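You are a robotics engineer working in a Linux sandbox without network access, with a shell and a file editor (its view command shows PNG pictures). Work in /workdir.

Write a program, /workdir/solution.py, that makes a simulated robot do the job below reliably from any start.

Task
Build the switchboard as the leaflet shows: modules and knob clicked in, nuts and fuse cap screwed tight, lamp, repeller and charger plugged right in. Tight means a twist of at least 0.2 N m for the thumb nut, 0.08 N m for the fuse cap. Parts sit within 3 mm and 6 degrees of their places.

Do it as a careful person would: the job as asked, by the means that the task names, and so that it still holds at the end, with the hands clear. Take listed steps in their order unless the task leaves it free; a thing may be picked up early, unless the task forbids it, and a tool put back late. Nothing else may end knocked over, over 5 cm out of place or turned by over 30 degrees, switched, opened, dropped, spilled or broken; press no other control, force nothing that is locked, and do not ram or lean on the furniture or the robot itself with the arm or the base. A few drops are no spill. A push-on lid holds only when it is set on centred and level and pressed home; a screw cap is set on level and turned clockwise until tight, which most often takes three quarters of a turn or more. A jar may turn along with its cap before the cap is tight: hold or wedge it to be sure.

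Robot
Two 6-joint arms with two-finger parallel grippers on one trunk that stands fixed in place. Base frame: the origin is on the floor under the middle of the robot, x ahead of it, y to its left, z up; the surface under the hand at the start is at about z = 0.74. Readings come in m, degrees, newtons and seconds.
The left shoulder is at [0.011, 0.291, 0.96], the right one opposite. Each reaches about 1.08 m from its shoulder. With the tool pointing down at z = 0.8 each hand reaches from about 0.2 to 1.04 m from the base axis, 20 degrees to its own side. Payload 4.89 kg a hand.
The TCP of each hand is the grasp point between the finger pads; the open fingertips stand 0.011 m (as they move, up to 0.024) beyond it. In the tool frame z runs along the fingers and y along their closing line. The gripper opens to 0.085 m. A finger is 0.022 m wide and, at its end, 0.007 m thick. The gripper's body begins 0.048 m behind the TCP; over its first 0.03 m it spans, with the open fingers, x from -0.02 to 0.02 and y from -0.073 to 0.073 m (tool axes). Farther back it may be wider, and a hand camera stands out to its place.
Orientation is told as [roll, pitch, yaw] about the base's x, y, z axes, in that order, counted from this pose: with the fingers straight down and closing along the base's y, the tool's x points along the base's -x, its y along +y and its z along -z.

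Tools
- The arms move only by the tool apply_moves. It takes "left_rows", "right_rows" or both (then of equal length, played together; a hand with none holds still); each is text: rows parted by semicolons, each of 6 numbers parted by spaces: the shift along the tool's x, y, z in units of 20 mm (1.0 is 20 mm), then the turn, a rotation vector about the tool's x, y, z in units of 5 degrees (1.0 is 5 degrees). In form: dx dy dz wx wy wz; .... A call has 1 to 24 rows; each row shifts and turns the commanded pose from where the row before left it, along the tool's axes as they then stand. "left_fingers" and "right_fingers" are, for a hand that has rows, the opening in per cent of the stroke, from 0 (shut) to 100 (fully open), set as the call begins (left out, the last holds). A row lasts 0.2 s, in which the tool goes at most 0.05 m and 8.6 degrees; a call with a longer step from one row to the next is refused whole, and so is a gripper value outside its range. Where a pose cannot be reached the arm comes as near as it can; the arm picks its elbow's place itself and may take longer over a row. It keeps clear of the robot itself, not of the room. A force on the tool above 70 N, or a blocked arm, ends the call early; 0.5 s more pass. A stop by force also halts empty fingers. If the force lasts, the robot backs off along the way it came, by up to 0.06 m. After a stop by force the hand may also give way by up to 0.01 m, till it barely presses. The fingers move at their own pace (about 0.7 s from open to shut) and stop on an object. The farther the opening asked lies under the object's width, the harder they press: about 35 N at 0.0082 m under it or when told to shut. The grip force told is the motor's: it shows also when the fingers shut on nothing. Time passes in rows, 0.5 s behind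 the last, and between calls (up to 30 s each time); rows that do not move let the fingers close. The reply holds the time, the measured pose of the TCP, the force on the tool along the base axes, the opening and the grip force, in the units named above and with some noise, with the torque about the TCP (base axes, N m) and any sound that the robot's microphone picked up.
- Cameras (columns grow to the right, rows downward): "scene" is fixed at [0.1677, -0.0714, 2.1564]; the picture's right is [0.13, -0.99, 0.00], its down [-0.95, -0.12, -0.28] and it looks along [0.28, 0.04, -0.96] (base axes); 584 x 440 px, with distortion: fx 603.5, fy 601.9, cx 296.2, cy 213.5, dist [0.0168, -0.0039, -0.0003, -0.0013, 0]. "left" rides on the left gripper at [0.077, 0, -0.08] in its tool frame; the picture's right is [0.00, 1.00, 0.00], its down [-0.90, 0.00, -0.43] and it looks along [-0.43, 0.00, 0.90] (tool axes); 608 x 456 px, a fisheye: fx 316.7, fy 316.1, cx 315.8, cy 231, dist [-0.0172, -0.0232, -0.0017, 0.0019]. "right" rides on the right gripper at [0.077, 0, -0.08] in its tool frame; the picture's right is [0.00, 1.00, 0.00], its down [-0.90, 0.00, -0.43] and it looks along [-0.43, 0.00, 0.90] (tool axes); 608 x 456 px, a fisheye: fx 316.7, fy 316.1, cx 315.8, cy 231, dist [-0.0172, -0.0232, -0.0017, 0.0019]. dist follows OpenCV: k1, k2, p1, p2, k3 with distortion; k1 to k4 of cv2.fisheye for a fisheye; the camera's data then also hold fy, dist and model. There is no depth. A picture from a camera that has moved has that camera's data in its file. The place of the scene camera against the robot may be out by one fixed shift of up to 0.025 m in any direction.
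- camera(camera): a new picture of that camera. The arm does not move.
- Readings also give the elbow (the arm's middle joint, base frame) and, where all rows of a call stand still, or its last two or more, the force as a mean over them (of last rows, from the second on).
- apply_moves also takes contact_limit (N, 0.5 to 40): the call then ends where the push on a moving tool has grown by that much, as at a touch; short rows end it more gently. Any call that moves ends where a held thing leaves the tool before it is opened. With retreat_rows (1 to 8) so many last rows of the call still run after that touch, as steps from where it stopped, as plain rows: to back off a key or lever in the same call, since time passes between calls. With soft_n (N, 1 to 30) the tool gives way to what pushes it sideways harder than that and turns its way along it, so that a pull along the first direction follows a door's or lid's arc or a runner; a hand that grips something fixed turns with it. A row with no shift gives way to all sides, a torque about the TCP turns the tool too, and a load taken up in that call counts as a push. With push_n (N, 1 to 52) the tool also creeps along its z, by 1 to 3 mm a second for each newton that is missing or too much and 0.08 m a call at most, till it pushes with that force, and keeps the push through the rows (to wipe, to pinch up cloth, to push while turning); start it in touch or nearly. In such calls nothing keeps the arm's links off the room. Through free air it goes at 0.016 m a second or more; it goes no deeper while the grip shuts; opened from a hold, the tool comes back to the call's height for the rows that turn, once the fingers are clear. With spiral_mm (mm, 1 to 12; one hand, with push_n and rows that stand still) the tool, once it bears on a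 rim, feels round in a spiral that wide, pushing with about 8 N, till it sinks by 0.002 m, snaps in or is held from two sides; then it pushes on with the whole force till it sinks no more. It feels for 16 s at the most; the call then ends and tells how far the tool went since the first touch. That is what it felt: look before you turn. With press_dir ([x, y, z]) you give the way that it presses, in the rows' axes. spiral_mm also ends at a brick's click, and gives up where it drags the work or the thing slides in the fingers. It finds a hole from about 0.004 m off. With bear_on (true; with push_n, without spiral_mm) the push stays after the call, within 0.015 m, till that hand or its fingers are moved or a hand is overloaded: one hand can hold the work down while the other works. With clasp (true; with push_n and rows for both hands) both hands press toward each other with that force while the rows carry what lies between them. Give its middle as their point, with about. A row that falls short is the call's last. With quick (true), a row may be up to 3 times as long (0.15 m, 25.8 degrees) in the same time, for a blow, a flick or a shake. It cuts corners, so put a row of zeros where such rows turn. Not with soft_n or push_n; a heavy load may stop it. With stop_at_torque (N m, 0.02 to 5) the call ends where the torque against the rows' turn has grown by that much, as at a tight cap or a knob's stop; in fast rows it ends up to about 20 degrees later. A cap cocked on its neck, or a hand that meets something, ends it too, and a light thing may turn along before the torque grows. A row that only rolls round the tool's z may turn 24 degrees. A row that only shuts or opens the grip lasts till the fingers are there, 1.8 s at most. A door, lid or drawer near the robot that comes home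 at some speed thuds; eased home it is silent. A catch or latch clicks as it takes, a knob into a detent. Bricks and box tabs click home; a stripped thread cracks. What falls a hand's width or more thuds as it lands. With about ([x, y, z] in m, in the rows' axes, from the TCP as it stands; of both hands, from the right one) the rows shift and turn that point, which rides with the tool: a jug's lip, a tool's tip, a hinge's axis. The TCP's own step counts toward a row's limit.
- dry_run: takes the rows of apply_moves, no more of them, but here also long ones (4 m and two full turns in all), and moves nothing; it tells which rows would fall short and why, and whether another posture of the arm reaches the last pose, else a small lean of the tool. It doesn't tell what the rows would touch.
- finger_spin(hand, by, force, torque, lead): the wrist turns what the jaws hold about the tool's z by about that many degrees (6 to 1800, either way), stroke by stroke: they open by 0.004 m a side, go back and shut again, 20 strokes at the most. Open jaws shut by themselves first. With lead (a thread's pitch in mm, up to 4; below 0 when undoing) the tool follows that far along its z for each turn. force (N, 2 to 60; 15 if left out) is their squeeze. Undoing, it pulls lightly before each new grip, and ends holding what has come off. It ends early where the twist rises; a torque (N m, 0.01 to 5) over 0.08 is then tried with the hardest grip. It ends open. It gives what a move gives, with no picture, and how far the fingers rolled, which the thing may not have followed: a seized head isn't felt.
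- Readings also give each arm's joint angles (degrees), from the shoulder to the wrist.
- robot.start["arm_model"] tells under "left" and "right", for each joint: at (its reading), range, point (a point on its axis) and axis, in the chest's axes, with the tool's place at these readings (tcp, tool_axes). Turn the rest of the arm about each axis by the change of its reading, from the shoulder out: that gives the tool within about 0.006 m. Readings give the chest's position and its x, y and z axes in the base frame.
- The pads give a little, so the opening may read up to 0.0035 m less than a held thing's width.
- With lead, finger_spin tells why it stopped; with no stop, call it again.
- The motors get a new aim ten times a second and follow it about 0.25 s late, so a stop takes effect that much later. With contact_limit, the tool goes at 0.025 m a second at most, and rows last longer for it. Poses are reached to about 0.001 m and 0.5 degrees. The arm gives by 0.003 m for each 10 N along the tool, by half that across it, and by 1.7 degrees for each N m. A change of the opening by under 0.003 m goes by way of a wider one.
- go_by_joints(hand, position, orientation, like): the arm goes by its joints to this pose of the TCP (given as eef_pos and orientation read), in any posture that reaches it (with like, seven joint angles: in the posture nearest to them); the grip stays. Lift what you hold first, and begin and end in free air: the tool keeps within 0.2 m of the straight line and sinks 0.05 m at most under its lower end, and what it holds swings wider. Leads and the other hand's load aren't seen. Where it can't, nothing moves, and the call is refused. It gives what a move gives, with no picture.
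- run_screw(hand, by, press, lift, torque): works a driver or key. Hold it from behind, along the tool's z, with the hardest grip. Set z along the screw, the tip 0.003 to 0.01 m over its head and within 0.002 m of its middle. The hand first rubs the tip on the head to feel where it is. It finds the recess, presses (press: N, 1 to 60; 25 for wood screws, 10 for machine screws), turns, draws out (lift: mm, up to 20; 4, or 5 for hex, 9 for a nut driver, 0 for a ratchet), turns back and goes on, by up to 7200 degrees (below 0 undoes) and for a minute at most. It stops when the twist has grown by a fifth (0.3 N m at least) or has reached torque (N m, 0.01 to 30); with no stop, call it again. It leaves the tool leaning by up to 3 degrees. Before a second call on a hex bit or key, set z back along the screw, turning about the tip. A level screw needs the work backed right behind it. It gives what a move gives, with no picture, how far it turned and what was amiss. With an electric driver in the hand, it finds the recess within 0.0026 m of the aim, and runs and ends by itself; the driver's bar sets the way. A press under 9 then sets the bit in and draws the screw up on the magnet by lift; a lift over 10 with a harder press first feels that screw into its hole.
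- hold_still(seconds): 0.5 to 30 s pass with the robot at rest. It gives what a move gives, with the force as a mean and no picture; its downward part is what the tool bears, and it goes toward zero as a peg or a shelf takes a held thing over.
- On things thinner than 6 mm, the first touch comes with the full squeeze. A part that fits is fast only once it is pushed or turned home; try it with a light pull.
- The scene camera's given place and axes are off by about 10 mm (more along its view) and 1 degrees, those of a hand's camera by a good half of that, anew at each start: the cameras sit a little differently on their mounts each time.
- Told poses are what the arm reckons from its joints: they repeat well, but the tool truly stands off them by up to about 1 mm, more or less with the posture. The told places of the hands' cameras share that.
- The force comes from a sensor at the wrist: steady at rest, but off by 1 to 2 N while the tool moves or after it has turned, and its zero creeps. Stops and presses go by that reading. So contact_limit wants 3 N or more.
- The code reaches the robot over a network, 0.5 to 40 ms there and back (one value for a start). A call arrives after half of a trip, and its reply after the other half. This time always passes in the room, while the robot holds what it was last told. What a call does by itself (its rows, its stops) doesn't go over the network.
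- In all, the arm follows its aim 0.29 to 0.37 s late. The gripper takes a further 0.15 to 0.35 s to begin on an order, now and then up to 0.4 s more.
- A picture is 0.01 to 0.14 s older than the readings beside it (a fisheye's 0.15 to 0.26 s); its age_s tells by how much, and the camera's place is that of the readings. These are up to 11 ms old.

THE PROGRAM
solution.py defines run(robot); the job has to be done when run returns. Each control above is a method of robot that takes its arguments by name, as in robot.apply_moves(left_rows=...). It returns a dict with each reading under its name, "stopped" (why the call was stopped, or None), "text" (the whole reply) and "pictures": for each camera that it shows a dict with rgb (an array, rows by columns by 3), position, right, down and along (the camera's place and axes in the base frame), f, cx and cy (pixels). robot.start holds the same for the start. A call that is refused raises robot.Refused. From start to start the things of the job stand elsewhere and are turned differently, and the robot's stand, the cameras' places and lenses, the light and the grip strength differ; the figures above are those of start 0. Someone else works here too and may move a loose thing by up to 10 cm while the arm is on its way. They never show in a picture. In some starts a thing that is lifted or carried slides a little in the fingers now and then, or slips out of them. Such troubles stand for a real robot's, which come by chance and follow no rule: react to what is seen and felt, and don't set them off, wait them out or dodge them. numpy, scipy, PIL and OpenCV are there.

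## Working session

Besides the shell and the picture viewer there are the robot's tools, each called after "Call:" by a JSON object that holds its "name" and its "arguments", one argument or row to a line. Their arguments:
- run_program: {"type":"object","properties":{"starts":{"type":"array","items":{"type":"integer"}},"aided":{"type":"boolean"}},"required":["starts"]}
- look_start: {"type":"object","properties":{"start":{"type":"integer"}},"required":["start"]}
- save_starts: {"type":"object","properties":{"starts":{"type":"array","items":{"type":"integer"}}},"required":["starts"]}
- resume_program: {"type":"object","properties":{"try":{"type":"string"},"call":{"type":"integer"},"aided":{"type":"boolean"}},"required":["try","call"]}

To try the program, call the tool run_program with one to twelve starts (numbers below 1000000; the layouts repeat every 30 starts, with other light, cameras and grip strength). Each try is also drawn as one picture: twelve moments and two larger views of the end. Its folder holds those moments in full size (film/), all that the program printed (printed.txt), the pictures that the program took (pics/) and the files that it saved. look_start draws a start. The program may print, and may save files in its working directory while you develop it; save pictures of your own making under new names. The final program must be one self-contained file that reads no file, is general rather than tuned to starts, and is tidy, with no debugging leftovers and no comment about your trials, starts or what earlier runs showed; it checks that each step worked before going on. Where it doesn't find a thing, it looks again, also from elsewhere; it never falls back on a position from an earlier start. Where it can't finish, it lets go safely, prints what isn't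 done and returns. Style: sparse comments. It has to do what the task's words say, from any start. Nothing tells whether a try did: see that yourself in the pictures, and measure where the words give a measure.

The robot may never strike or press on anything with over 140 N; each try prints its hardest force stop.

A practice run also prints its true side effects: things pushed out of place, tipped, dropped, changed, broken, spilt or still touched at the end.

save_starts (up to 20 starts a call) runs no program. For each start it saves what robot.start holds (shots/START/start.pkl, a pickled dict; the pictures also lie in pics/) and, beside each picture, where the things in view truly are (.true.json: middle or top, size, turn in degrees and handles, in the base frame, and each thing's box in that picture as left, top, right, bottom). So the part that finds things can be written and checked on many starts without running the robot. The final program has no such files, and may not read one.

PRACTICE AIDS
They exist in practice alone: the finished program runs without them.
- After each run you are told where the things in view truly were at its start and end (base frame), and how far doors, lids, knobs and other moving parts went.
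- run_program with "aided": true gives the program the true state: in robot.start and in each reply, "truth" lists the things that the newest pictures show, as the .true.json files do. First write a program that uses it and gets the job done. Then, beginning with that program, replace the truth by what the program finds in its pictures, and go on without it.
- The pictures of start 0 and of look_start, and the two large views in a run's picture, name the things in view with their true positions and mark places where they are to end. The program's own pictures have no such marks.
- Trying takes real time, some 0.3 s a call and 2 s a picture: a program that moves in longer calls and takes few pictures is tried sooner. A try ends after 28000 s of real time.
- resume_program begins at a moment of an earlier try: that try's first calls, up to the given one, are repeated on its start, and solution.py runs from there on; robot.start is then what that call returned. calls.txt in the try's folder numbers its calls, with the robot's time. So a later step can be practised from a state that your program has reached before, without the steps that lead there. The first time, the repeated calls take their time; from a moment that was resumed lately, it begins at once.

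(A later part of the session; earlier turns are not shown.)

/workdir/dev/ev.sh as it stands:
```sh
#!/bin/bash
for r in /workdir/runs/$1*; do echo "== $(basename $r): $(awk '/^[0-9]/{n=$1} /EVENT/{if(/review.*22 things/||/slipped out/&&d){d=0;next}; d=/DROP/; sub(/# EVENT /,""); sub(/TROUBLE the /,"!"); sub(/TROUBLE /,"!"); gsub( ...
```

Call:
{"name": "run_program", "arguments": {
  "starts": [83,105,86,88,89,49,62,67],
  "aided": true
}}

```text
start 83: the program ran to its end; ended at 2158 s after 854 calls; force stops 0; side effects: none; picture: runs/033_start83/film.png
truly, at the start (base frame, m): surface box middle [0.593, 0.029, 0.777], turned 177.0 degrees; module grid middle [0.528, 0.319, 0.756], turned -174.0 degrees; cover plate middle [0.724, 0.331, 0.772], turned -91.0 degrees; cartridge fuse middle [0.492, -0.405, 0.752], turned 171.0 degrees; socket module middle [0.717, -0.117, 0.762], turned 75.0 degrees; switch module middle [0.603, -0.155, 0.766], turned -90.0 degrees; switch module middle [0.603, -0.199, 0.766], turned -90.0 degrees; socket module middle [0.688, -0.245, 0.764], turned -90.0 degrees; fuse module middle [0.603, -0.243, 0.77], turned -90.0 degrees; pilot module middle [0.603, -0.287, 0.765], turned -90.0 degrees; dimmer module middle [0.615, -0.35, 0.771], turned 176.0 degrees; switch module middle [0.555, -0.464, 0.758], turned 173.0 degrees; socket module middle [0.688, -0.32, 0.764], turned -90.0 degrees; thumb nut middle [0.494, -0.162, 0.755], turned 3.0 degrees; thumb nut middle [0.55, -0.229, 0.755], turned 1.0 degrees; fuse cap middle [0.488, -0.302, 0.76], turned -84.0 degrees
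truly, at the end (base frame, m): surface box middle [0.593, 0.029, 0.777], turned 177.0 degrees; module grid middle [0.594, 0.028, 0.792], turned 177.0 degrees; cover plate middle [0.593, 0.028, 0.81], turned 177.0 degrees; socket module middle [0.64, -0.007, 0.794], turned -3.0 degrees; switch module middle [0.604, -0.005, 0.795], turned 177.0 degrees; switch module middle [0.583, 0.062, 0.795], turned 178.0 degrees; socket module middle [0.544, -0.002, 0.794], turned -3.0 degrees; fuse module middle [0.655, 0.059, 0.8], turned 178.0 degrees; pilot module middle [0.631, 0.06, 0.794], turned 177.0 degrees; dimmer module middle [0.607, 0.061, 0.8], turned 178.0 degrees; switch module middle [0.58, -0.004, 0.795], turned -3.0 degrees; socket module middle [0.547, 0.064, 0.794], turned -3.0 degrees; thumb nut middle [0.503, 0.033, 0.812], turned -26.0 degrees; thumb nut middle [0.683, 0.024, 0.812], turned -139.0 degrees; fuse cap middle [0.655, 0.058, 0.827], turned 62.0 degrees; dimmer knob middle [0.607, 0.061, 0.821], turned 146.0 degrees
All parts are fitted.
calls 854 pics 224 real 1967 cpu 115 33 events MB 416

start 105: the program ran to its end; ended at 1774 s after 701 calls; force stops 0; side effects: none; picture: runs/033_start105/film.png
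truly, at the start (base frame, m): surface box middle [0.615, 0.058, 0.777], turned -4.0 degrees; module grid middle [0.486, 0.367, 0.758], turned 50.0 degrees; cover plate middle [0.709, 0.342, 0.772], turned -95.0 degrees; cartridge fuse middle [0.66, -0.451, 0.752], turned -8.0 degrees; socket module middle [0.683, -0.158, 0.764], turned -60.0 degrees; switch module middle [0.599, -0.114, 0.763], turned 10.0 degrees; switch module middle [0.603, -0.199, 0.766], turned -90.0 degrees; socket module middle [0.701, -0.254, 0.764], turned -93.0 degrees; fuse module middle [0.603, -0.243, 0.77], turned -90.0 degrees; pilot module middle [0.603, -0.287, 0.765], turned -90.0 degrees; dimmer module middle [0.603, -0.331, 0.771], turned -90.0 degrees; switch module middle [0.653, -0.507, 0.758], turned -99.0 degrees; socket module middle [0.686, -0.342, 0.764], turned -127.0 degrees; thumb nut middle [0.526, -0.187, 0.755], turned 146.0 degrees; thumb nut middle [0.502, -0.239, 0.755], turned 61.0 degrees; fuse cap middle [0.516, -0.345, 0.76], turned 143.0 degrees
truly, at the end (base frame, m): surface box middle [0.615, 0.057, 0.777], turned -4.0 degrees; module grid middle [0.614, 0.057, 0.792], turned -4.0 degrees; cover plate middle [0.615, 0.057, 0.81], turned 176.0 degrees; cartridge fuse middle [0.553, 0.028, 0.823], turned 81.0 degrees; socket module middle [0.569, 0.093, 0.794], turned -4.0 degrees; switch module middle [0.629, 0.089, 0.795], turned -4.0 degrees; switch module middle [0.605, 0.091, 0.795], turned 176.0 degrees; socket module middle [0.665, 0.086, 0.794], turned -4.0 degrees; fuse module middle [0.552, 0.028, 0.8], turned 176.0 degrees; pilot module middle [0.576, 0.027, 0.794], turned 176.0 degrees; dimmer module middle [0.6, 0.025, 0.8], turned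 -4.0 degrees; switch module middle [0.624, 0.024, 0.795], turned 175.0 degrees; socket module middle [0.66, 0.021, 0.794], turned 176.0 degrees; thumb nut middle [0.525, 0.064, 0.812], turned 168.0 degrees; thumb nut middle [0.704, 0.051, 0.812], turned 62.0 degrees; fuse cap middle [0.552, 0.028, 0.827], turned 141.0 degrees
All parts are fitted.
calls 701 pics 184 real 1684 cpu 85 14 events MB 417

start 86: the program ran to its end; ended at 1729 s after 665 calls; force stops 0; side effects: none; picture: runs/033_start86/film.png
truly, at the start (base frame, m): surface box middle [0.574, -0.078, 0.777], turned 12.0 degrees; module grid middle [0.482, 0.252, 0.756], turned 6.0 degrees; cover plate middle [0.711, 0.194, 0.772], turned -97.0 degrees; cartridge fuse middle [0.542, -0.451, 0.76], turned 57.0 degrees; socket module middle [0.677, -0.249, 0.764], turned 76.0 degrees; switch module middle [0.603, -0.255, 0.766], turned -90.0 degrees; switch module middle [0.603, -0.299, 0.766], turned -90.0 degrees; socket module middle [0.688, -0.345, 0.764], turned -90.0 degrees; fuse module middle [0.603, -0.343, 0.77], turned -90.0 degrees; pilot module middle [0.603, -0.387, 0.765], turned -90.0 degrees; dimmer module middle [0.603, -0.431, 0.771], turned -90.0 degrees; switch module middle [0.594, -0.481, 0.766], turned -144.0 degrees; socket module middle [0.688, -0.42, 0.764], turned -90.0 degrees; thumb nut middle [0.392, -0.306, 0.747], turned 95.0 degrees; thumb nut middle [0.523, -0.325, 0.755], turned -90.0 degrees; fuse cap middle [0.485, -0.389, 0.76], turned 111.0 degrees
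truly, at the end (base frame, m): surface box middle [0.574, -0.078, 0.777], turned 12.0 degrees; module grid middle [0.574, -0.078, 0.792], turned 12.0 degrees; cover plate middle [0.575, -0.078, 0.81], turned 12.0 degrees; cartridge fuse middle [0.523, -0.123, 0.823], turned 87.0 degrees; socket module middle [0.52, -0.056, 0.794], turned 12.0 degrees; switch module middle [0.579, -0.043, 0.795], turned -168.0 degrees; switch module middle [0.555, -0.048, 0.795], turned 12.0 degrees; socket module middle [0.614, -0.036, 0.794], turned 12.0 degrees; fuse module middle [0.522, -0.123, 0.8], turned 13.0 degrees; pilot module middle [0.545, -0.118, 0.794], turned 12.0 degrees; dimmer module middle [0.569, -0.113, 0.8], turned 12.0 degrees; switch module middle [0.593, -0.109, 0.795], turned -168.0 degrees; socket module middle [0.628, -0.101, 0.794], turned 12.0 degrees; thumb nut middle [0.662, -0.059, 0.812], turned 70.0 degrees; thumb nut middle [0.486, -0.097, 0.812], turned -54.0 degrees; fuse cap middle [0.522, -0.123, 0.827], turned 111.0 degrees
All parts are fitted.
calls 665 pics 178 real 1656 cpu 100 14 events MB 413

start 88: the program ran to its end; ended at 496 s after 267 calls; force stops 10, the hardest at 70 N; side effects: none; picture: runs/033_start88/film.png
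truly, at the start (base frame, m): surface box middle [0.547, 0.043, 0.777], turned 14.0 degrees; module grid middle [0.493, 0.347, 0.758], turned 122.0 degrees; cover plate middle [0.719, 0.338, 0.772], turned -93.0 degrees; cartridge fuse middle [0.521, -0.356, 0.76], turned -170.0 degrees; socket module middle [0.707, -0.134, 0.764], turned -103.0 degrees; switch module middle [0.593, -0.135, 0.766], turned -180.0 degrees; switch module middle [0.603, -0.199, 0.766], turned -90.0 degrees; socket module middle [0.688, -0.245, 0.764], turned -90.0 degrees; fuse module middle [0.603, -0.243, 0.77], turned -90.0 degrees; pilot module middle [0.603, -0.287, 0.765], turned -90.0 degrees; dimmer module middle [0.625, -0.331, 0.771], turned 65.0 degrees; switch module middle [0.561, -0.432, 0.762], turned 0.0 degrees; socket module middle [0.688, -0.32, 0.764], turned -90.0 degrees; thumb nut middle [0.532, -0.133, 0.755], turned 54.0 degrees; thumb nut middle [0.476, -0.216, 0.751], turned -124.0 degrees; fuse cap middle [0.523, -0.315, 0.76], turned -90.0 degrees
truly, at the end (base frame, m): surface box middle [0.547, 0.043, 0.777], turned 14.0 degrees; module grid middle [0.546, 0.043, 0.792], turned 14.0 degrees; cover plate middle [0.719, 0.338, 0.772], turned -93.0 degrees; socket module middle [0.492, 0.064, 0.794], turned -166.0 degrees; switch module middle [0.527, 0.072, 0.795], turned -166.0 degrees; switch module middle [0.55, 0.079, 0.795], turned -166.0 degrees; socket module middle [0.585, 0.087, 0.794], turned 14.0 degrees; fuse module middle [0.603, -0.243, 0.77], turned -90.0 degrees; pilot module middle [0.603, -0.287, 0.765], turned -90.0 degrees; dimmer module middle [0.625, -0.331, 0.771], turned 65.0 degrees; switch module middle [0.561, -0.432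, 0.762], turned 0.0 degrees; socket module middle [0.601, 0.023, 0.794], turned 14.0 degrees; thumb nut middle [0.532, -0.133, 0.755], turned 54.0 degrees; thumb nut middle [0.476, -0.216, 0.751], turned -124.0 degrees; fuse cap middle [0.523, -0.315, 0.76], turned -90.0 degrees; dimmer knob middle [0.712, -0.384, 0.756], turned 60.0 degrees
Stopped: stopped in row 4 (right hand): the force on the tool passed its limit at 70 N (the readings are from after the stop); the commanded pose is now the measured one
Not fitted: switch, fuse module, pilot light, dimmer, cover, thumb nut, thumb nut, fuse, knob, fuse cap, charger, repeller, lamp
calls 267 pics 69 real 454 cpu 48 15 events MB 414

start 89: the program ran to its end; ended at 2315 s after 941 calls; force stops 0; side effects: none; picture: runs/033_start89/film.png
truly, at the start (base frame, m): surface box middle [0.659, -0.017, 0.777], turned 0.0 degrees; module grid middle [0.541, 0.263, 0.756], turned -177.0 degrees; cover plate middle [0.734, 0.369, 0.772], turned -71.0 degrees; cartridge fuse middle [0.597, -0.459, 0.752], turned 27.0 degrees; socket module middle [0.738, -0.22, 0.764], turned -90.0 degrees; switch module middle [0.637, -0.141, 0.751], turned -83.0 degrees; switch module middle [0.653, -0.249, 0.766], turned -90.0 degrees; socket module middle [0.738, -0.295, 0.764], turned -90.0 degrees; fuse module middle [0.653, -0.293, 0.77], turned -90.0 degrees; pilot module middle [0.653, -0.337, 0.765], turned -90.0 degrees; dimmer module middle [0.653, -0.381, 0.771], turned -90.0 degrees; switch module middle [0.64, -0.524, 0.758], turned 25.0 degrees; socket module middle [0.738, -0.37, 0.764], turned -90.0 degrees; thumb nut middle [0.489, -0.202, 0.747], turned 100.0 degrees; thumb nut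 middle [0.599, -0.262, 0.755], turned 162.0 degrees; fuse cap middle [0.599, -0.346, 0.76], turned 18.0 degrees
truly, at the end (base frame, m): surface box middle [0.658, -0.016, 0.777], turned 0.0 degrees; module grid middle [0.658, -0.017, 0.792], turned 0.0 degrees; cover plate middle [0.658, -0.016, 0.81], turned 1.0 degrees; cartridge fuse middle [0.598, -0.051, 0.823], turned 86.0 degrees; socket module middle [0.61, 0.016, 0.794], turned 1.0 degrees; switch module middle [0.646, 0.017, 0.795], turned -180.0 degrees; switch module middle [0.67, 0.017, 0.795], turned 180.0 degrees; socket module middle [0.706, 0.017, 0.794], turned 1.0 degrees; fuse module middle [0.598, -0.05, 0.8], turned 1.0 degrees; pilot module middle [0.622, -0.05, 0.794], turned -179.0 degrees; dimmer module middle [0.646, -0.049, 0.8], turned 1.0 degrees; switch module middle [0.67, -0.049, 0.795], turned -179.0 degrees; socket module middle [0.706, -0.049, 0.794], turned 1.0 degrees; thumb nut middle [0.748, -0.015, 0.812], turned 33.0 degrees; thumb nut middle [0.568, -0.016, 0.812], turned -169.0 degrees; fuse cap middle [0.598, -0.051, 0.827], turned -74.0 degrees
All parts are fitted.
calls 941 pics 246 real 2221 cpu 144 46 events MB 418

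start 49: the program ran to its end; ended at 847 s after 380 calls; force stops 0; side effects: none; picture: runs/033_start49/film.png
truly, at the start (base frame, m): surface box middle [0.607, 0.035, 0.777], turned -150.0 degrees; module grid middle [0.526, 0.36, 0.755], turned 36.0 degrees; cover plate middle [0.772, 0.346, 0.772], turned -88.0 degrees; cartridge fuse middle [0.56, -0.485, 0.752], turned -94.0 degrees; socket module middle [0.738, -0.17, 0.764], turned -90.0 degrees; switch module middle [0.653, -0.155, 0.766], turned -90.0 degrees; switch module middle [0.653, -0.199, 0.766], turned -90.0 degrees; socket module middle [0.738, -0.245, 0.764], turned -90.0 degrees; fuse module middle [0.653, -0.243, 0.77], turned -90.0 degrees; pilot module middle [0.653, -0.287, 0.765], turned -90.0 degrees; dimmer module middle [0.643, -0.344, 0.771], turned -157.0 degrees; switch module middle [0.653, -0.489, 0.758], turned -174.0 degrees; socket module middle [0.769, -0.363, 0.764], turned -106.0 degrees; thumb nut middle [0.534, -0.147, 0.755], turned 135.0 degrees; thumb nut middle [0.537, -0.215, 0.755], turned 177.0 degrees; fuse cap middle [0.59, -0.363, 0.76], turned -147.0 degrees
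truly, at the end (base frame, m): surface box middle [0.607, 0.035, 0.777], turned -150.0 degrees; module grid middle [0.606, 0.035, 0.792], turned -150.0 degrees; cover plate middle [0.772, 0.346, 0.772], turned -88.0 degrees; socket module middle [0.664, 0.031, 0.794], turned -150.0 degrees; switch module middle [0.483, -0.334, 0.751], turned 30.0 degrees; switch module middle [0.633, 0.013, 0.796], turned -150.0 degrees; socket module middle [0.581, -0.018, 0.794], turned -149.0 degrees; fuse module middle [0.653, -0.243, 0.77], turned -90.0 degrees; pilot module middle [0.653, -0.287, 0.765], turned -90.0 degrees; dimmer module middle [0.643, -0.344, 0.771], turned -157.0 degrees; switch module middle [0.612, 0.001, 0.796], turned 31.0 degrees; socket module middle [0.548, 0.039, 0.794], turned -150.0 degrees; thumb nut middle [0.534, -0.147, 0.755], turned 135.0 degrees; thumb nut middle [0.537, -0.215, 0.755], turned 178.0 degrees; fuse cap middle [0.59, -0.363, 0.76], turned -147.0 degrees; dimmer knob middle [0.716, -0.46, 0.748], turned 125.0 degrees
thrice
calls 380 pics 126 real 768 cpu 134 32 events MB 418

start 62: the program ran to its end; ended at 2122 s after 843 calls; force stops 0; side effects: none; picture: runs/033_start62/film.png
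truly, at the start (base frame, m): surface box middle [0.644, 0.04, 0.777], turned -95.0 degrees; module grid middle [0.496, 0.333, 0.755], turned -178.0 degrees; cover plate middle [0.721, 0.348, 0.772], turned -89.0 degrees; cartridge fuse middle [0.474, -0.409, 0.752], turned -96.0 degrees; socket module middle [0.688, -0.17, 0.764], turned -90.0 degrees; switch module middle [0.603, -0.155, 0.766], turned -90.0 degrees; switch module middle [0.516, -0.207, 0.766], turned 138.0 degrees; socket module middle [0.697, -0.247, 0.764], turned -109.0 degrees; fuse module middle [0.603, -0.243, 0.77], turned -90.0 degrees; pilot module middle [0.603, -0.287, 0.765], turned -90.0 degrees; dimmer module middle [0.543, -0.334, 0.771], turned -180.0 degrees; switch module middle [0.653, -0.428, 0.758], turned -26.0 degrees; socket module middle [0.688, -0.32, 0.764], turned -90.0 degrees; thumb nut middle [0.449, -0.127, 0.747], turned -26.0 degrees; thumb nut middle [0.435, -0.182, 0.747], turned 112.0 degrees; fuse cap middle [0.354, -0.192, 0.752], turned -115.0 degrees
truly, at the end (base frame, m): surface box middle [0.644, 0.04, 0.777], turned -95.0 degrees; module grid middle [0.643, 0.041, 0.792], turned -95.0 degrees; cover plate middle [0.644, 0.041, 0.81], turned 85.0 degrees; cartridge fuse middle [0.542, 0.177, 0.743], turned -132.0 degrees; socket module middle [0.68, 0.086, 0.794], turned -95.0 degrees; switch module middle [0.678, 0.05, 0.795], turned -95.0 degrees; switch module middle [0.676, 0.026, 0.795], turned -95.0 degrees; socket module middle [0.672, -0.01, 0.794], turned -95.0 degrees; fuse module middle [0.616, 0.103, 0.801], turned -94.0 degrees; pilot module middle [0.613, 0.079, 0.794], turned 85.0 degrees; dimmer module middle [0.611, 0.055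, 0.8], turned -95.0 degrees; switch module middle [0.61, 0.031, 0.795], turned -95.0 degrees; socket module middle [0.607, -0.004, 0.794], turned -95.0 degrees; thumb nut middle [0.636, -0.049, 0.812], turned -24.0 degrees; thumb nut middle [0.651, 0.13, 0.812], turned 87.0 degrees; fuse cap middle [0.615, 0.103, 0.829], turned -59.0 degrees
All parts are fitted.
calls 843 pics 232 real 2036 cpu 148 42 events MB 416

start 67: the program ran to its end; ended at 1910 s after 785 calls; force stops 0; side effects: none; picture: runs/033_start67/film.png
truly, at the start (base frame, m): surface box middle [0.565, 0.035, 0.777], turned -90.0 degrees; module grid middle [0.593, 0.382, 0.757], turned 111.0 degrees; cover plate middle [0.826, 0.362, 0.772], turned -90.0 degrees; cartridge fuse middle [0.59, -0.366, 0.76], turned 56.0 degrees; socket module middle [0.788, -0.17, 0.764], turned -90.0 degrees; switch module middle [0.681, -0.132, 0.766], turned -112.0 degrees; switch module middle [0.703, -0.199, 0.766], turned -90.0 degrees; socket module middle [0.788, -0.245, 0.764], turned -90.0 degrees; fuse module middle [0.682, -0.248, 0.77], turned 95.0 degrees; pilot module middle [0.703, -0.287, 0.765], turned -90.0 degrees; dimmer module middle [0.703, -0.331, 0.771], turned -90.0 degrees; switch module middle [0.702, -0.426, 0.758], turned -152.0 degrees; socket module middle [0.788, -0.32, 0.764], turned -90.0 degrees; thumb nut middle [0.499, -0.137, 0.747], turned -172.0 degrees; thumb nut middle [0.469, -0.186, 0.747], turned -19.0 degrees; fuse cap middle [0.427, -0.293, 0.752], turned -53.0 degrees
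truly, at the end (base frame, m): surface box middle [0.564, 0.034, 0.777], turned -91.0 degrees; module grid middle [0.564, 0.033, 0.792], turned -91.0 degrees; cover plate middle [0.564, 0.033, 0.81], turned 89.0 degrees; socket module middle [0.597, 0.081, 0.794], turned -90.0 degrees; switch module middle [0.597, 0.021, 0.795], turned -90.0 degrees; switch module middle [0.597, 0.045, 0.795], turned -91.0 degrees; socket module middle [0.596, -0.015, 0.794], turned -91.0 degrees; fuse module middle [0.531, 0.094, 0.8], turned 91.0 degrees; pilot module middle [0.532, 0.07, 0.794], turned 90.0 degrees; dimmer module middle [0.531, 0.046, 0.801], turned 90.0 degrees; switch module middle [0.531, 0.022, 0.795], turned -90.0 degrees; socket module middle [0.53, -0.014, 0.794], turned -90.0 degrees; thumb nut middle [0.563, -0.056, 0.812], turned 159.0 degrees; thumb nut middle [0.565, 0.124, 0.812], turned -57.0 degrees; fuse cap middle [0.531, 0.094, 0.827], turned -52.0 degrees; dimmer knob middle [0.53, 0.046, 0.821], turned -69.0 degrees
All parts are fitted.
calls 785 pics 205 real 1714 cpu 114 27 events MB 417
```

```bash
cd /workdir && wc -l src/*.py && ls
```

```text
  239 src/a_geom.py
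  227 src/b_things.py
  278 src/c_vision.py
  319 src/cc_find.py
  169 src/d_arm.py
  248 src/e_plan.py
  188 src/f_look.py
  291 src/g_job.py
 1959 total
bak
dev
log.txt
pics
runs
shots
solution.py
src
start0
view
```

```bash
cd /workdir && dev/ev.sh 033 1300
```

```text
== 033_start105: 180:SHIFT -9 28 0; 183:!box is not where it was; 197:refound 614 56 -4; 227:detour switch; 381:!nut has moved; 388:gone nut; 405:DROP nut; 415:box -80 -138 -1 1 -3 6 s85 l79; 530:detour knob; 604:detour charger; 
== 033_start49: 98:!red socket has moved; 105:gone red socket; 119:SHIFT -43 -43 0; 122:!box is not where it was; 136:refound 607 35 -149; 225:DROP switch; 235:box 40 212 43 179 0 -172 s76 l59; 247:detour switch; 263:gone switch; 267:rev 21; 271:detour switch; 289:box None; 320:rev 21; 328:gone switch; 332:rev 21; 336:rev 21; 340:rev 21; 344:rev 21; 348:rev 21; 352:rev 21; 357:rev 21; 361:rev 21; 365:rev 21; 369:rev 21; 373:rev 21; 377:rev 21; 377:!switch is not to be found; 
== 033_start62: 104:DROP red socket; 114:box 77 37 58 -0 0 178 s79 l85; 153:!black socket has moved; 160:gone black socket; 255:DROP switch; 266:box 67 -22 69 -0 0 -170 s71 l82; 314:DROP fuse module; 324:box 55 -28 68 -0 -0 -179 s74 l86; 425:DROP cover; 435:box -186 20 20 -2 0 -83 s73 l89; 554:DROP fuse; 564:box -61 -31 91 151 -3 75 s57 l51; 611:DROP knob; 621:box -11 -33 80 33 0 152 s77 l83; 668:DROP fuse cap; 678:box 33 -110 -1 -0 -0 -36 s73 l74; 724:detour charger; 747:SHIFT 63 -36 0; 751:!box is not where it was; 765:refound 643 40 -94; 
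== 033_start67: 81:DROP white socket; 91:box 125 177 -0 -1 -0 173 s82 l86; 162:DROP black socket; 172:box None; 292:detour fuse module; 309:detour fuse module; 352:detour pilot light; 374:SHIFT -0 -51 0; 376:DROP pilot light; 386:!box is not where it was; 397:refound 564 33 -91; 401:box 16 -32 73 0 -0 4 s72 l76; 477:DROP cover; 487:box -89 91 39 32 -2 -149 s73 l92; 688:detour charger; 
== 033_start83: 51:!grid slipped out; 58:box None; 131:DROP red socket; 141:box 19 160 45 134 -1 -153 s70 l74; 153:detour red socket; 170:detour red socket; 238:detour switch; 282:detour switch; 383:SHIFT 23 29 0; 386:!box is not where it was; 400:refound 593 28 177; 466:DROP cover; 476:box -15 -141 12 4 0 -2 s73 l82; 523:DROP nut; 533:box -43 103 -2 -6 -3 -87 s86 l78; 678:DROP fuse cap; 688:box -18 150 7 92 -9 12 s78 l84; 705:detour fuse cap; 757:detour charger; 
== 033_start86: 74:SHIFT 11 -67 0; 76:DROP white socket; 86:!box is not where it was; 97:refound 575 -78 12; 101:box -39 -24 59 -0 0 165 s75 l92; 360:DROP cover; 370:box 12 17 74 -6 0 -7 s69 l82; 570:detour charger; 
== 033_start88: 127:DROP black socket; 137:box 49 -60 58 -0 -0 -7 s74 l81; 226:!stopped in row 21 (right hand): the force on the tool passed its limit; 230:!stopped in row 4 (right hand): the force on the tool passed its limit; 234:!stopped in row 4 (right hand): the force on the tool passed its limit; 238:!stopped in row 5 (right hand): the force on the tool passed its limit; 242:!stopped in row 5 (right hand): the force on the tool passed its limit; 246:!stopped in row 4 (right hand): the force on the tool passed its limit; 250:!stopped in row 6 (right hand): the force on the tool passed its limit; 254:!stopped in row 4 (right hand): the force on the tool passed its limit; 258:!stopped in row 6 (right hand): the force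 on the tool passed its limit; 262:!stopped in row 4 (right hand): the force on the tool passed its limit; 
== 033_start89: 105:DROP red socket; 115:box 54 -23 58 -0 0 162 s78 l87; 176:prod black socket -> 3; 184:detour switch; 200:detour switch; 225:DROP switch; 235:box 2 -202 9 -1 -0 56 s73 l68; 300:detour switch; 376:SHIFT 50 15 0; 378:DROP pilot light; 388:!box is not where it was; 399:refound 659 -17 0; 403:box 74 -143 38 163 1 12 s79 l63; 415:detour pilot light; 433:detour pilot light; 511:DROP cover; 521:box -13 104 37 35 -0 -177 s70 l91; 541:!cover slipped out; 548:box -10 120 30 27 -0 179 s71 l92; 595:DROP nut; 605:box -67 -192 6 1 1 135 s83 l71; 752:DROP fuse cap; 762:box -55 -220 28 178 -0 150 s79 l59; 774:detour fuse cap; 796:detour fuse cap; 845:detour charger; 
```

```bash
cd /workdir && cat src/g_job.py
```

```text
# ---------------------------------------------------------------- the job

# The squeeze (N), the twist to ask for and the least that will do (N m).
TIGHTEN = {NUT: (40, 0.32, 0.23), CAP: (22, 0.16, 0.11)}
TOUCH, FEEL, HOME = 4, 8, 24  # N


def entered(step, height):
    return height < (4 if step.kind.large else step.entry - 2) * MM


def begun(step, thing, place):
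    """Whether a thing has already entered its seat."""
    turned = gap(thing.pose, place)[1] if thing.kind.period else thing.tilt
    off = (thing.pose - place)[:3, 3]
    return norm(off[:2]) < 2.5 * MM and turned < 8 and entered(step, off[2]) and off[2] < 8 * MM


class Job(Lookout):
    def __init__(self, robot):
        super().__init__(robot)
        self.done = {}

    def grip(self, arm, thing, plan, views):
        grasp, before = plan.grasp, thing.pose
        self.bench.tried.append(grasp)
        self.go(arm, up(before @ grasp.pose, 35), grasp.width + 2 * plan.slack)
        view, others = arm.look(), self.bench.but(thing)
        last = refine(copy.copy(thing), [view], others, (8, 5, 3), (3, 3, 0.5, 1, 1, 5))
        if last.support + max(last.likeness, 0) / 3 < 0.33 or norm(last.centre - thing.centre) > 4 * MM:
            raise Trouble(f'the {thing.kind.name} has moved')
        refine(thing, views + [view] * 2, others, (5, 3))
        thing.square_up(self.bench.the(BOX))
        if gap(before, thing.pose)[1] > 8 or not arm.posture(thing.pose @ grasp.pose):
            thing.pose = shift(*thing.centre - apply(before, thing.shape.centre)) @ before
        T = thing.pose @ grasp.pose
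        arm.settle(up(T, 28))
        arm.move(T, contact_limit=6)
        if gap(arm.tool, T)[0] > 3 * MM:
            raise Trouble('something is in the way of the fingers')
        arm.fingers(0)
        if abs(arm.width - grasp.width) > 4:
            raise Trouble(f'the fingers missed the {thing.kind.name}')
        off = inverse(arm.tool) @ T
        arm.held, arm.hold = thing, pose(rotation(rotvec(off) * EY), off[:3, 3] * (1, 0, 1)) @ inverse(grasp.pose)
        arm.taken_from = thing.pose

    def let_go(self, arm, slack):
        arm.held = None
        arm.fingers(arm.width + 2 * slack)
        arm.rest()
        arm.lift(55)

    def set_down(self, arm, place, slack):
        thing = arm.held
        arm.lift(30)
        self.go(arm, up(place, 15) @ inverse(arm.hold))
        arm.move(up(arm.aim, -22), 0.003, contact_limit=3.5)
        thing.pose = arm.tool @ arm.hold
        self.let_go(arm, slack)

    def check_hold(self, arm, view, trust):
        """Measures how the part lies in the fingers: as it was taken, sunk a little, or slid any way."""
        thing, start = arm.held, arm.tool @ arm.hold
        firm = fit(thing.shape, start, [view], (0.4, 0.3, 0.1, 0.05, 0.1, 0.1), (8, 5, 3), axes=arm.tool)
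        sunk = fit(thing.shape, start, [view], (0.1, 0.1, 5, 0.1, 0.1, 0.1), (14, 8, 5, 3))
        slid = fit(thing.shape, start, [view], (5, 0.3, 5, 0.05, 8, 0.1), (24, 14, 8, 5, 3), axes=arm.tool)
        (thing.pose, support), _ = max((firm, 0), (sunk, 0.025), (slid, trust), key=lambda f: f[0][1] - f[1])
        arm.hold = inverse(arm.tool) @ thing.pose
        if support < 0.3 and thing.kind is not FUSE:
            raise Trouble(f'the {thing.kind.name} lies askew in the fingers')

    def take_aim(self, arm, step, seat, trust):
        """Holds the part over its seat and looks at both. Gives the pose where it belongs."""
        bench, host = self.bench, self.bench.the(step.host)
        arm.lift(30)
        self.go(arm, up(bench.the(BOX).pose @ seat, step.entry + 12) @ inverse(arm.hold))
        view = arm.look()
        self.check_hold(arm, view, trust)
        self.sight_box([view], arm.held)
        local = inverse(host.seat) @ seat
        mouth = host.shape.near(up(local, step.entry)[:3, 3], step.kind.shape.radius + 0.02)
        seen, _ = fit(mouth, host.pose, [view], (0.5, 0.5, 0.05, 0.01, 0.01, 0.1), (4, 3), bench.but(host))
        play = ((seen - host.pose) @ local)[:2, 3].clip(-0.7 * MM, 0.7 * MM)
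        return shift(*play) @ host.pose @ local

    def insert(self, arm, step, place):
        """Lowers the part and feels it into its seat. Tells whether it has entered."""
        def height():
            return 0 if arm.clicked else (arm.tool @ arm.hold - place)[2, 3]

        arm.settle(up(place, step.entry + 5) @ inverse(arm.hold))
        arm.clicked = False
        arm.move(up(arm.aim, -step.entry - 9), 0.003, contact_limit=TOUCH)
        if height() > min(step.entry / 2, 6) * MM:
            arm.press(FEEL, spiral_mm=4)
        guided = 'two sides' in (arm.reply['stopped'] or '')
        return entered(step, height() - guided * 1.5 * MM)

    def bring_in(self, arm, step, seat):
        thing = arm.held
        for trust in (0.1 if step.kind.large else 0.2, 0.1, 0.1):
            place = self.take_aim(arm, step, seat, trust)
            if not self.bench.ways(arm, up(place, 2) @ inverse(arm.hold), round(arm.width), [1], self.bench.but(thing), -MM):
                raise Trouble(f'the {thing.kind.name} has slid too far in the fingers')
            if self.insert(arm, step, place):
                return
        raise Trouble(f'the {thing.kind.name} does not go in')

    def tighten(self, arm, kind, place):
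        """Runs a part down its thread and tightens it."""
        def spin(by, force, torque):
            stopped = arm.read(self.robot.finger_spin(hand=arm.name, by=by, force=force, torque=torque, lead=1))['stopped']
            arm.aim = arm.tool.copy()
            arm.move(tool_at((*arm.tool[:2, 3], level), split_lean(arm.tool)[1]))
            slipped = re.search(r'about ([\d.]+) N m', stopped or '')
            return float(slipped[1]) if slipped else torque * ('torque asked' in (stopped or ''))

        arm.held = None
        squeeze, ample, least = TIGHTEN[kind]
        level = up(place @ grasps(kind, True)[0].pose, 2)[2, 3]
        for _ in range(5):
            if spin(800, 15, 0.08) and any(spin(45, squeeze, torque) >= least for torque in (ample, least)):
                return
        raise Trouble(f'the {kind.name} does not come tight')

    def prod(self, arm, thing):
        """Presses on top of a part with the shut fingertips, if they can get at it."""
        tips = Grasp(tool_at(thing.shape.corners[:, 2].max() * EZ), 0, 0, 0)
        turns = [thing.pose @ turn(EZ, yaw) for yaw in range(0, 360, 90)]
        _, place, slack = self.bench.best_place(arm, tips, turns, self.bench.but(thing))
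        if slack:
            arm.fingers(0)
            self.go(arm, up(place @ tips.pose, 25))
            arm.move(up(arm.aim, -30), 0.003, contact_limit=TOUCH)
            if gap(arm.tool, place @ tips.pose)[0] < 12 * MM:
                arm.press(HOME + 4)
            arm.lift(40)

    def clicks_owed(self, *parts):
        """How many catches, of the fitted parts and these, have not been heard to take, or have let go since."""
        return sum(t.kind in CLICKING for t in (*parts, *self.done.values())) - self.left.clicks - self.right.clicks

    def press_home(self, arm, thing):
        """Presses a part, then those round it, while clicks are owed. Tells whether the part itself is fast."""
        def loose():
            return thing.kind in CLICKING and not arm.clicked and self.clicks_owed(thing) > 0

        for part in sorted((thing, *self.done.values()), key=lambda t: norm(t.centre - thing.centre)):
            if part.kind in (*CLICKING, CAP) and self.clicks_owed(thing) > (part is not thing and loose()):
                self.prod(arm, part)
        return not loose()

    def sits(self, thing, seat, views):
        """Whether the views show a thing right down in its seat."""
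        self.sight_box(views, thing)
        due, others = Thing(thing.kind, self.bench.the(BOX).pose @ seat), self.bench.but(thing)
        seen = refine(copy.copy(due), views, others, (12, 8, 5, 3), (0.05, 0.05, 1, 1, 1, 1))
        if thing.kind is GRID:
            tell_from_twin(seen, views, others)
        off = (seen.centre - due.centre) / MM
        return seen.support > 0.3 and off[2] < 2.2 and norm(off) < 4 and gap(seen.pose, due.pose)[1] < 5

    def accept(self, arm, step, thing, seat):
        """Counts a step as done if its part is heard and seen to be home."""
        view = arm.look()
        if self.press_home(arm, thing) and (self.sits(thing, seat, [view])
                                            or self.sits(thing, seat, self.look_at(arm, thing.centre, 0.22))):
            thing.pose, thing.seat, self.done[step] = self.bench.the(BOX).pose @ seat, seat, thing
        return step in self.done

    def fit_in(self, arm, step, plan):
        thing, case = arm.held, self.bench.the(BOX)
        seat = min(step.kind.alike(seat_of(step)), key=lambda T: gap(case.pose @ T, plan.place)[1])
        on_thread = step.kind in TIGHTEN and begun(step, thing, case.pose @ seat)
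        if not on_thread:
            self.bring_in(arm, step, seat)
        if step.kind in TIGHTEN:
            if not on_thread or (thing.pose - case.pose @ seat)[2, 3] > 3 * MM:
                arm.press(FEEL)
                arm.press(5, turn_by=min(120, 165 - arm.roll))
                arm.rest()
            thing.pose = case.pose @ seat
            self.tighten(arm, step.kind, thing.pose)
        elif step.kind is not FUSE:
            arm.press(FEEL if step.kind.large else HOME)
        thing.pose = case.pose @ seat
        self.let_go(arm, plan.leaving_slack if arm.held else 0)
        if not self.accept(arm, step, thing, seat):
            raise Trouble(f'the {thing.kind.name} is not home in its seat')

    def attempt(self, arm, step):
        bench, case = self.bench, self.bench.the(BOX)
        if self.box_in_doubt:
            self.find_box(arm)
        if self.noted:
            self.search_box(arm, step)
        else:
            self.note_box(arm)
        thing, views = self.locate(arm, step.kind)
        places = step.kind.alike(case.pose @ seat_of(step))
        if entered_seats := [s for s in step.kind.alike(seat_of(step)) if begun(step, thing, case.pose @ s)]:
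            if step.kind not in TIGHTEN and self.accept(arm, step, thing, entered_seats[0]):
                return
            places = [thing.pose]
        if plan := bench.plan(arm, thing, places, True):
            self.grip(arm, thing, plan, views)
            self.fit_in(arm, step, plan)
        elif plan := not (entered_seats or step.kind.large) and bench.detour(arm, thing, places):
            self.grip(arm, thing, plan, views)
            self.set_down(arm, plan.place, plan.leaving_slack)
        else:
            bench.things.append(bench.things.pop(bench.things.index(thing)))
            self.make_room(arm, thing)

    def make_room(self, arm, thing):
        """Sets aside the nearest loose neighbour of a thing, or else the thing itself."""
        bench = self.bench
        for other in sorted(bench.loose(), key=lambda t: norm(t.centre - thing.centre))[1:] + [thing]:
            if norm(other.centre - thing.centre) < 0.1 and not other.kind.large and (views := self.study(arm, other)):
                if plan := bench.aside(arm, other):
                    self.grip(arm, other, plan, views)
                    return self.set_down(arm, plan.place, plan.leaving_slack)
        raise Trouble(f'the {thing.kind.name} cannot be taken')

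    def recover(self, arm):
        """Gets the hand clear, and sets down what it still holds."""
        with contextlib.suppress(Trouble):
            if arm.held:
                self.set_down(arm, *self.bench.refuge(arm))
                return
        if arm.held:
            with contextlib.suppress(Trouble):
                arm.move(up(arm.tool, -150), 0.004, contact_limit=TOUCH)
                arm.held.pose = arm.tool @ arm.hold
        if arm.lost:
            self.bench.things.remove(arm.lost)
            self.doubts += [arm.tool[:3, 3], arm.taken_from[:3, 3]]
            arm.lost = None
        self.let_go(arm, 3)

    def carry_out(self, arm, step):
        trouble, arm.clicked = f'the {step.kind.name} cannot be brought upright', False
        self.noted, self.bench.tried = None, []
        for _ in range(10):
            try:
                self.attempt(arm, step)
            except (Trouble, self.robot.Refused) as error:
                trouble = error
                self.recover(arm)
            if step in self.done:
                return
        raise Trouble(trouble)

    def inspect(self):
        """Looks the board over, and counts as not done what has come out of its seat."""
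        views = self.look_at(self.right, self.bench.the(COVER).centre, 0.25)
        for step, thing in list(self.done.items()):
            if step.kind in (NUT, KNOB, CAP, *PLUGS) and not self.sits(thing, thing.seat, views):
                self.done.pop(step).seat = None

    def work(self):
        to_do = [step for step in STEPS if step not in self.done]
        for arm, steps in itertools.groupby(to_do, lambda s: self.left if s.kind.large else self.right):
            for step in steps:
                self.carry_out(arm, step)
            if len(self.done) == len(STEPS):
                self.inspect()
            self.park(arm)

    def build(self):
        self.survey()
        for _ in range(2):
            self.work()


def run(robot):
    job = Job(robot)
    try:
        job.build()
    except (Trouble, robot.Refused) as trouble:
        print(f'Stopped: {trouble}')
        for arm in (job.left, job.right):
            with contextlib.suppress(Trouble, robot.Refused):
                job.park(arm)
    left_over = [step.kind.name for step in STEPS if step not in job.done]
    print('Not fitted: ' + ', '.join(left_over) if left_over else 'All parts are fitted.')
    if job.clicks_owed() > 0:
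        print(f'{job.clicks_owed()} of the fitted parts may not be clicked in.')
```

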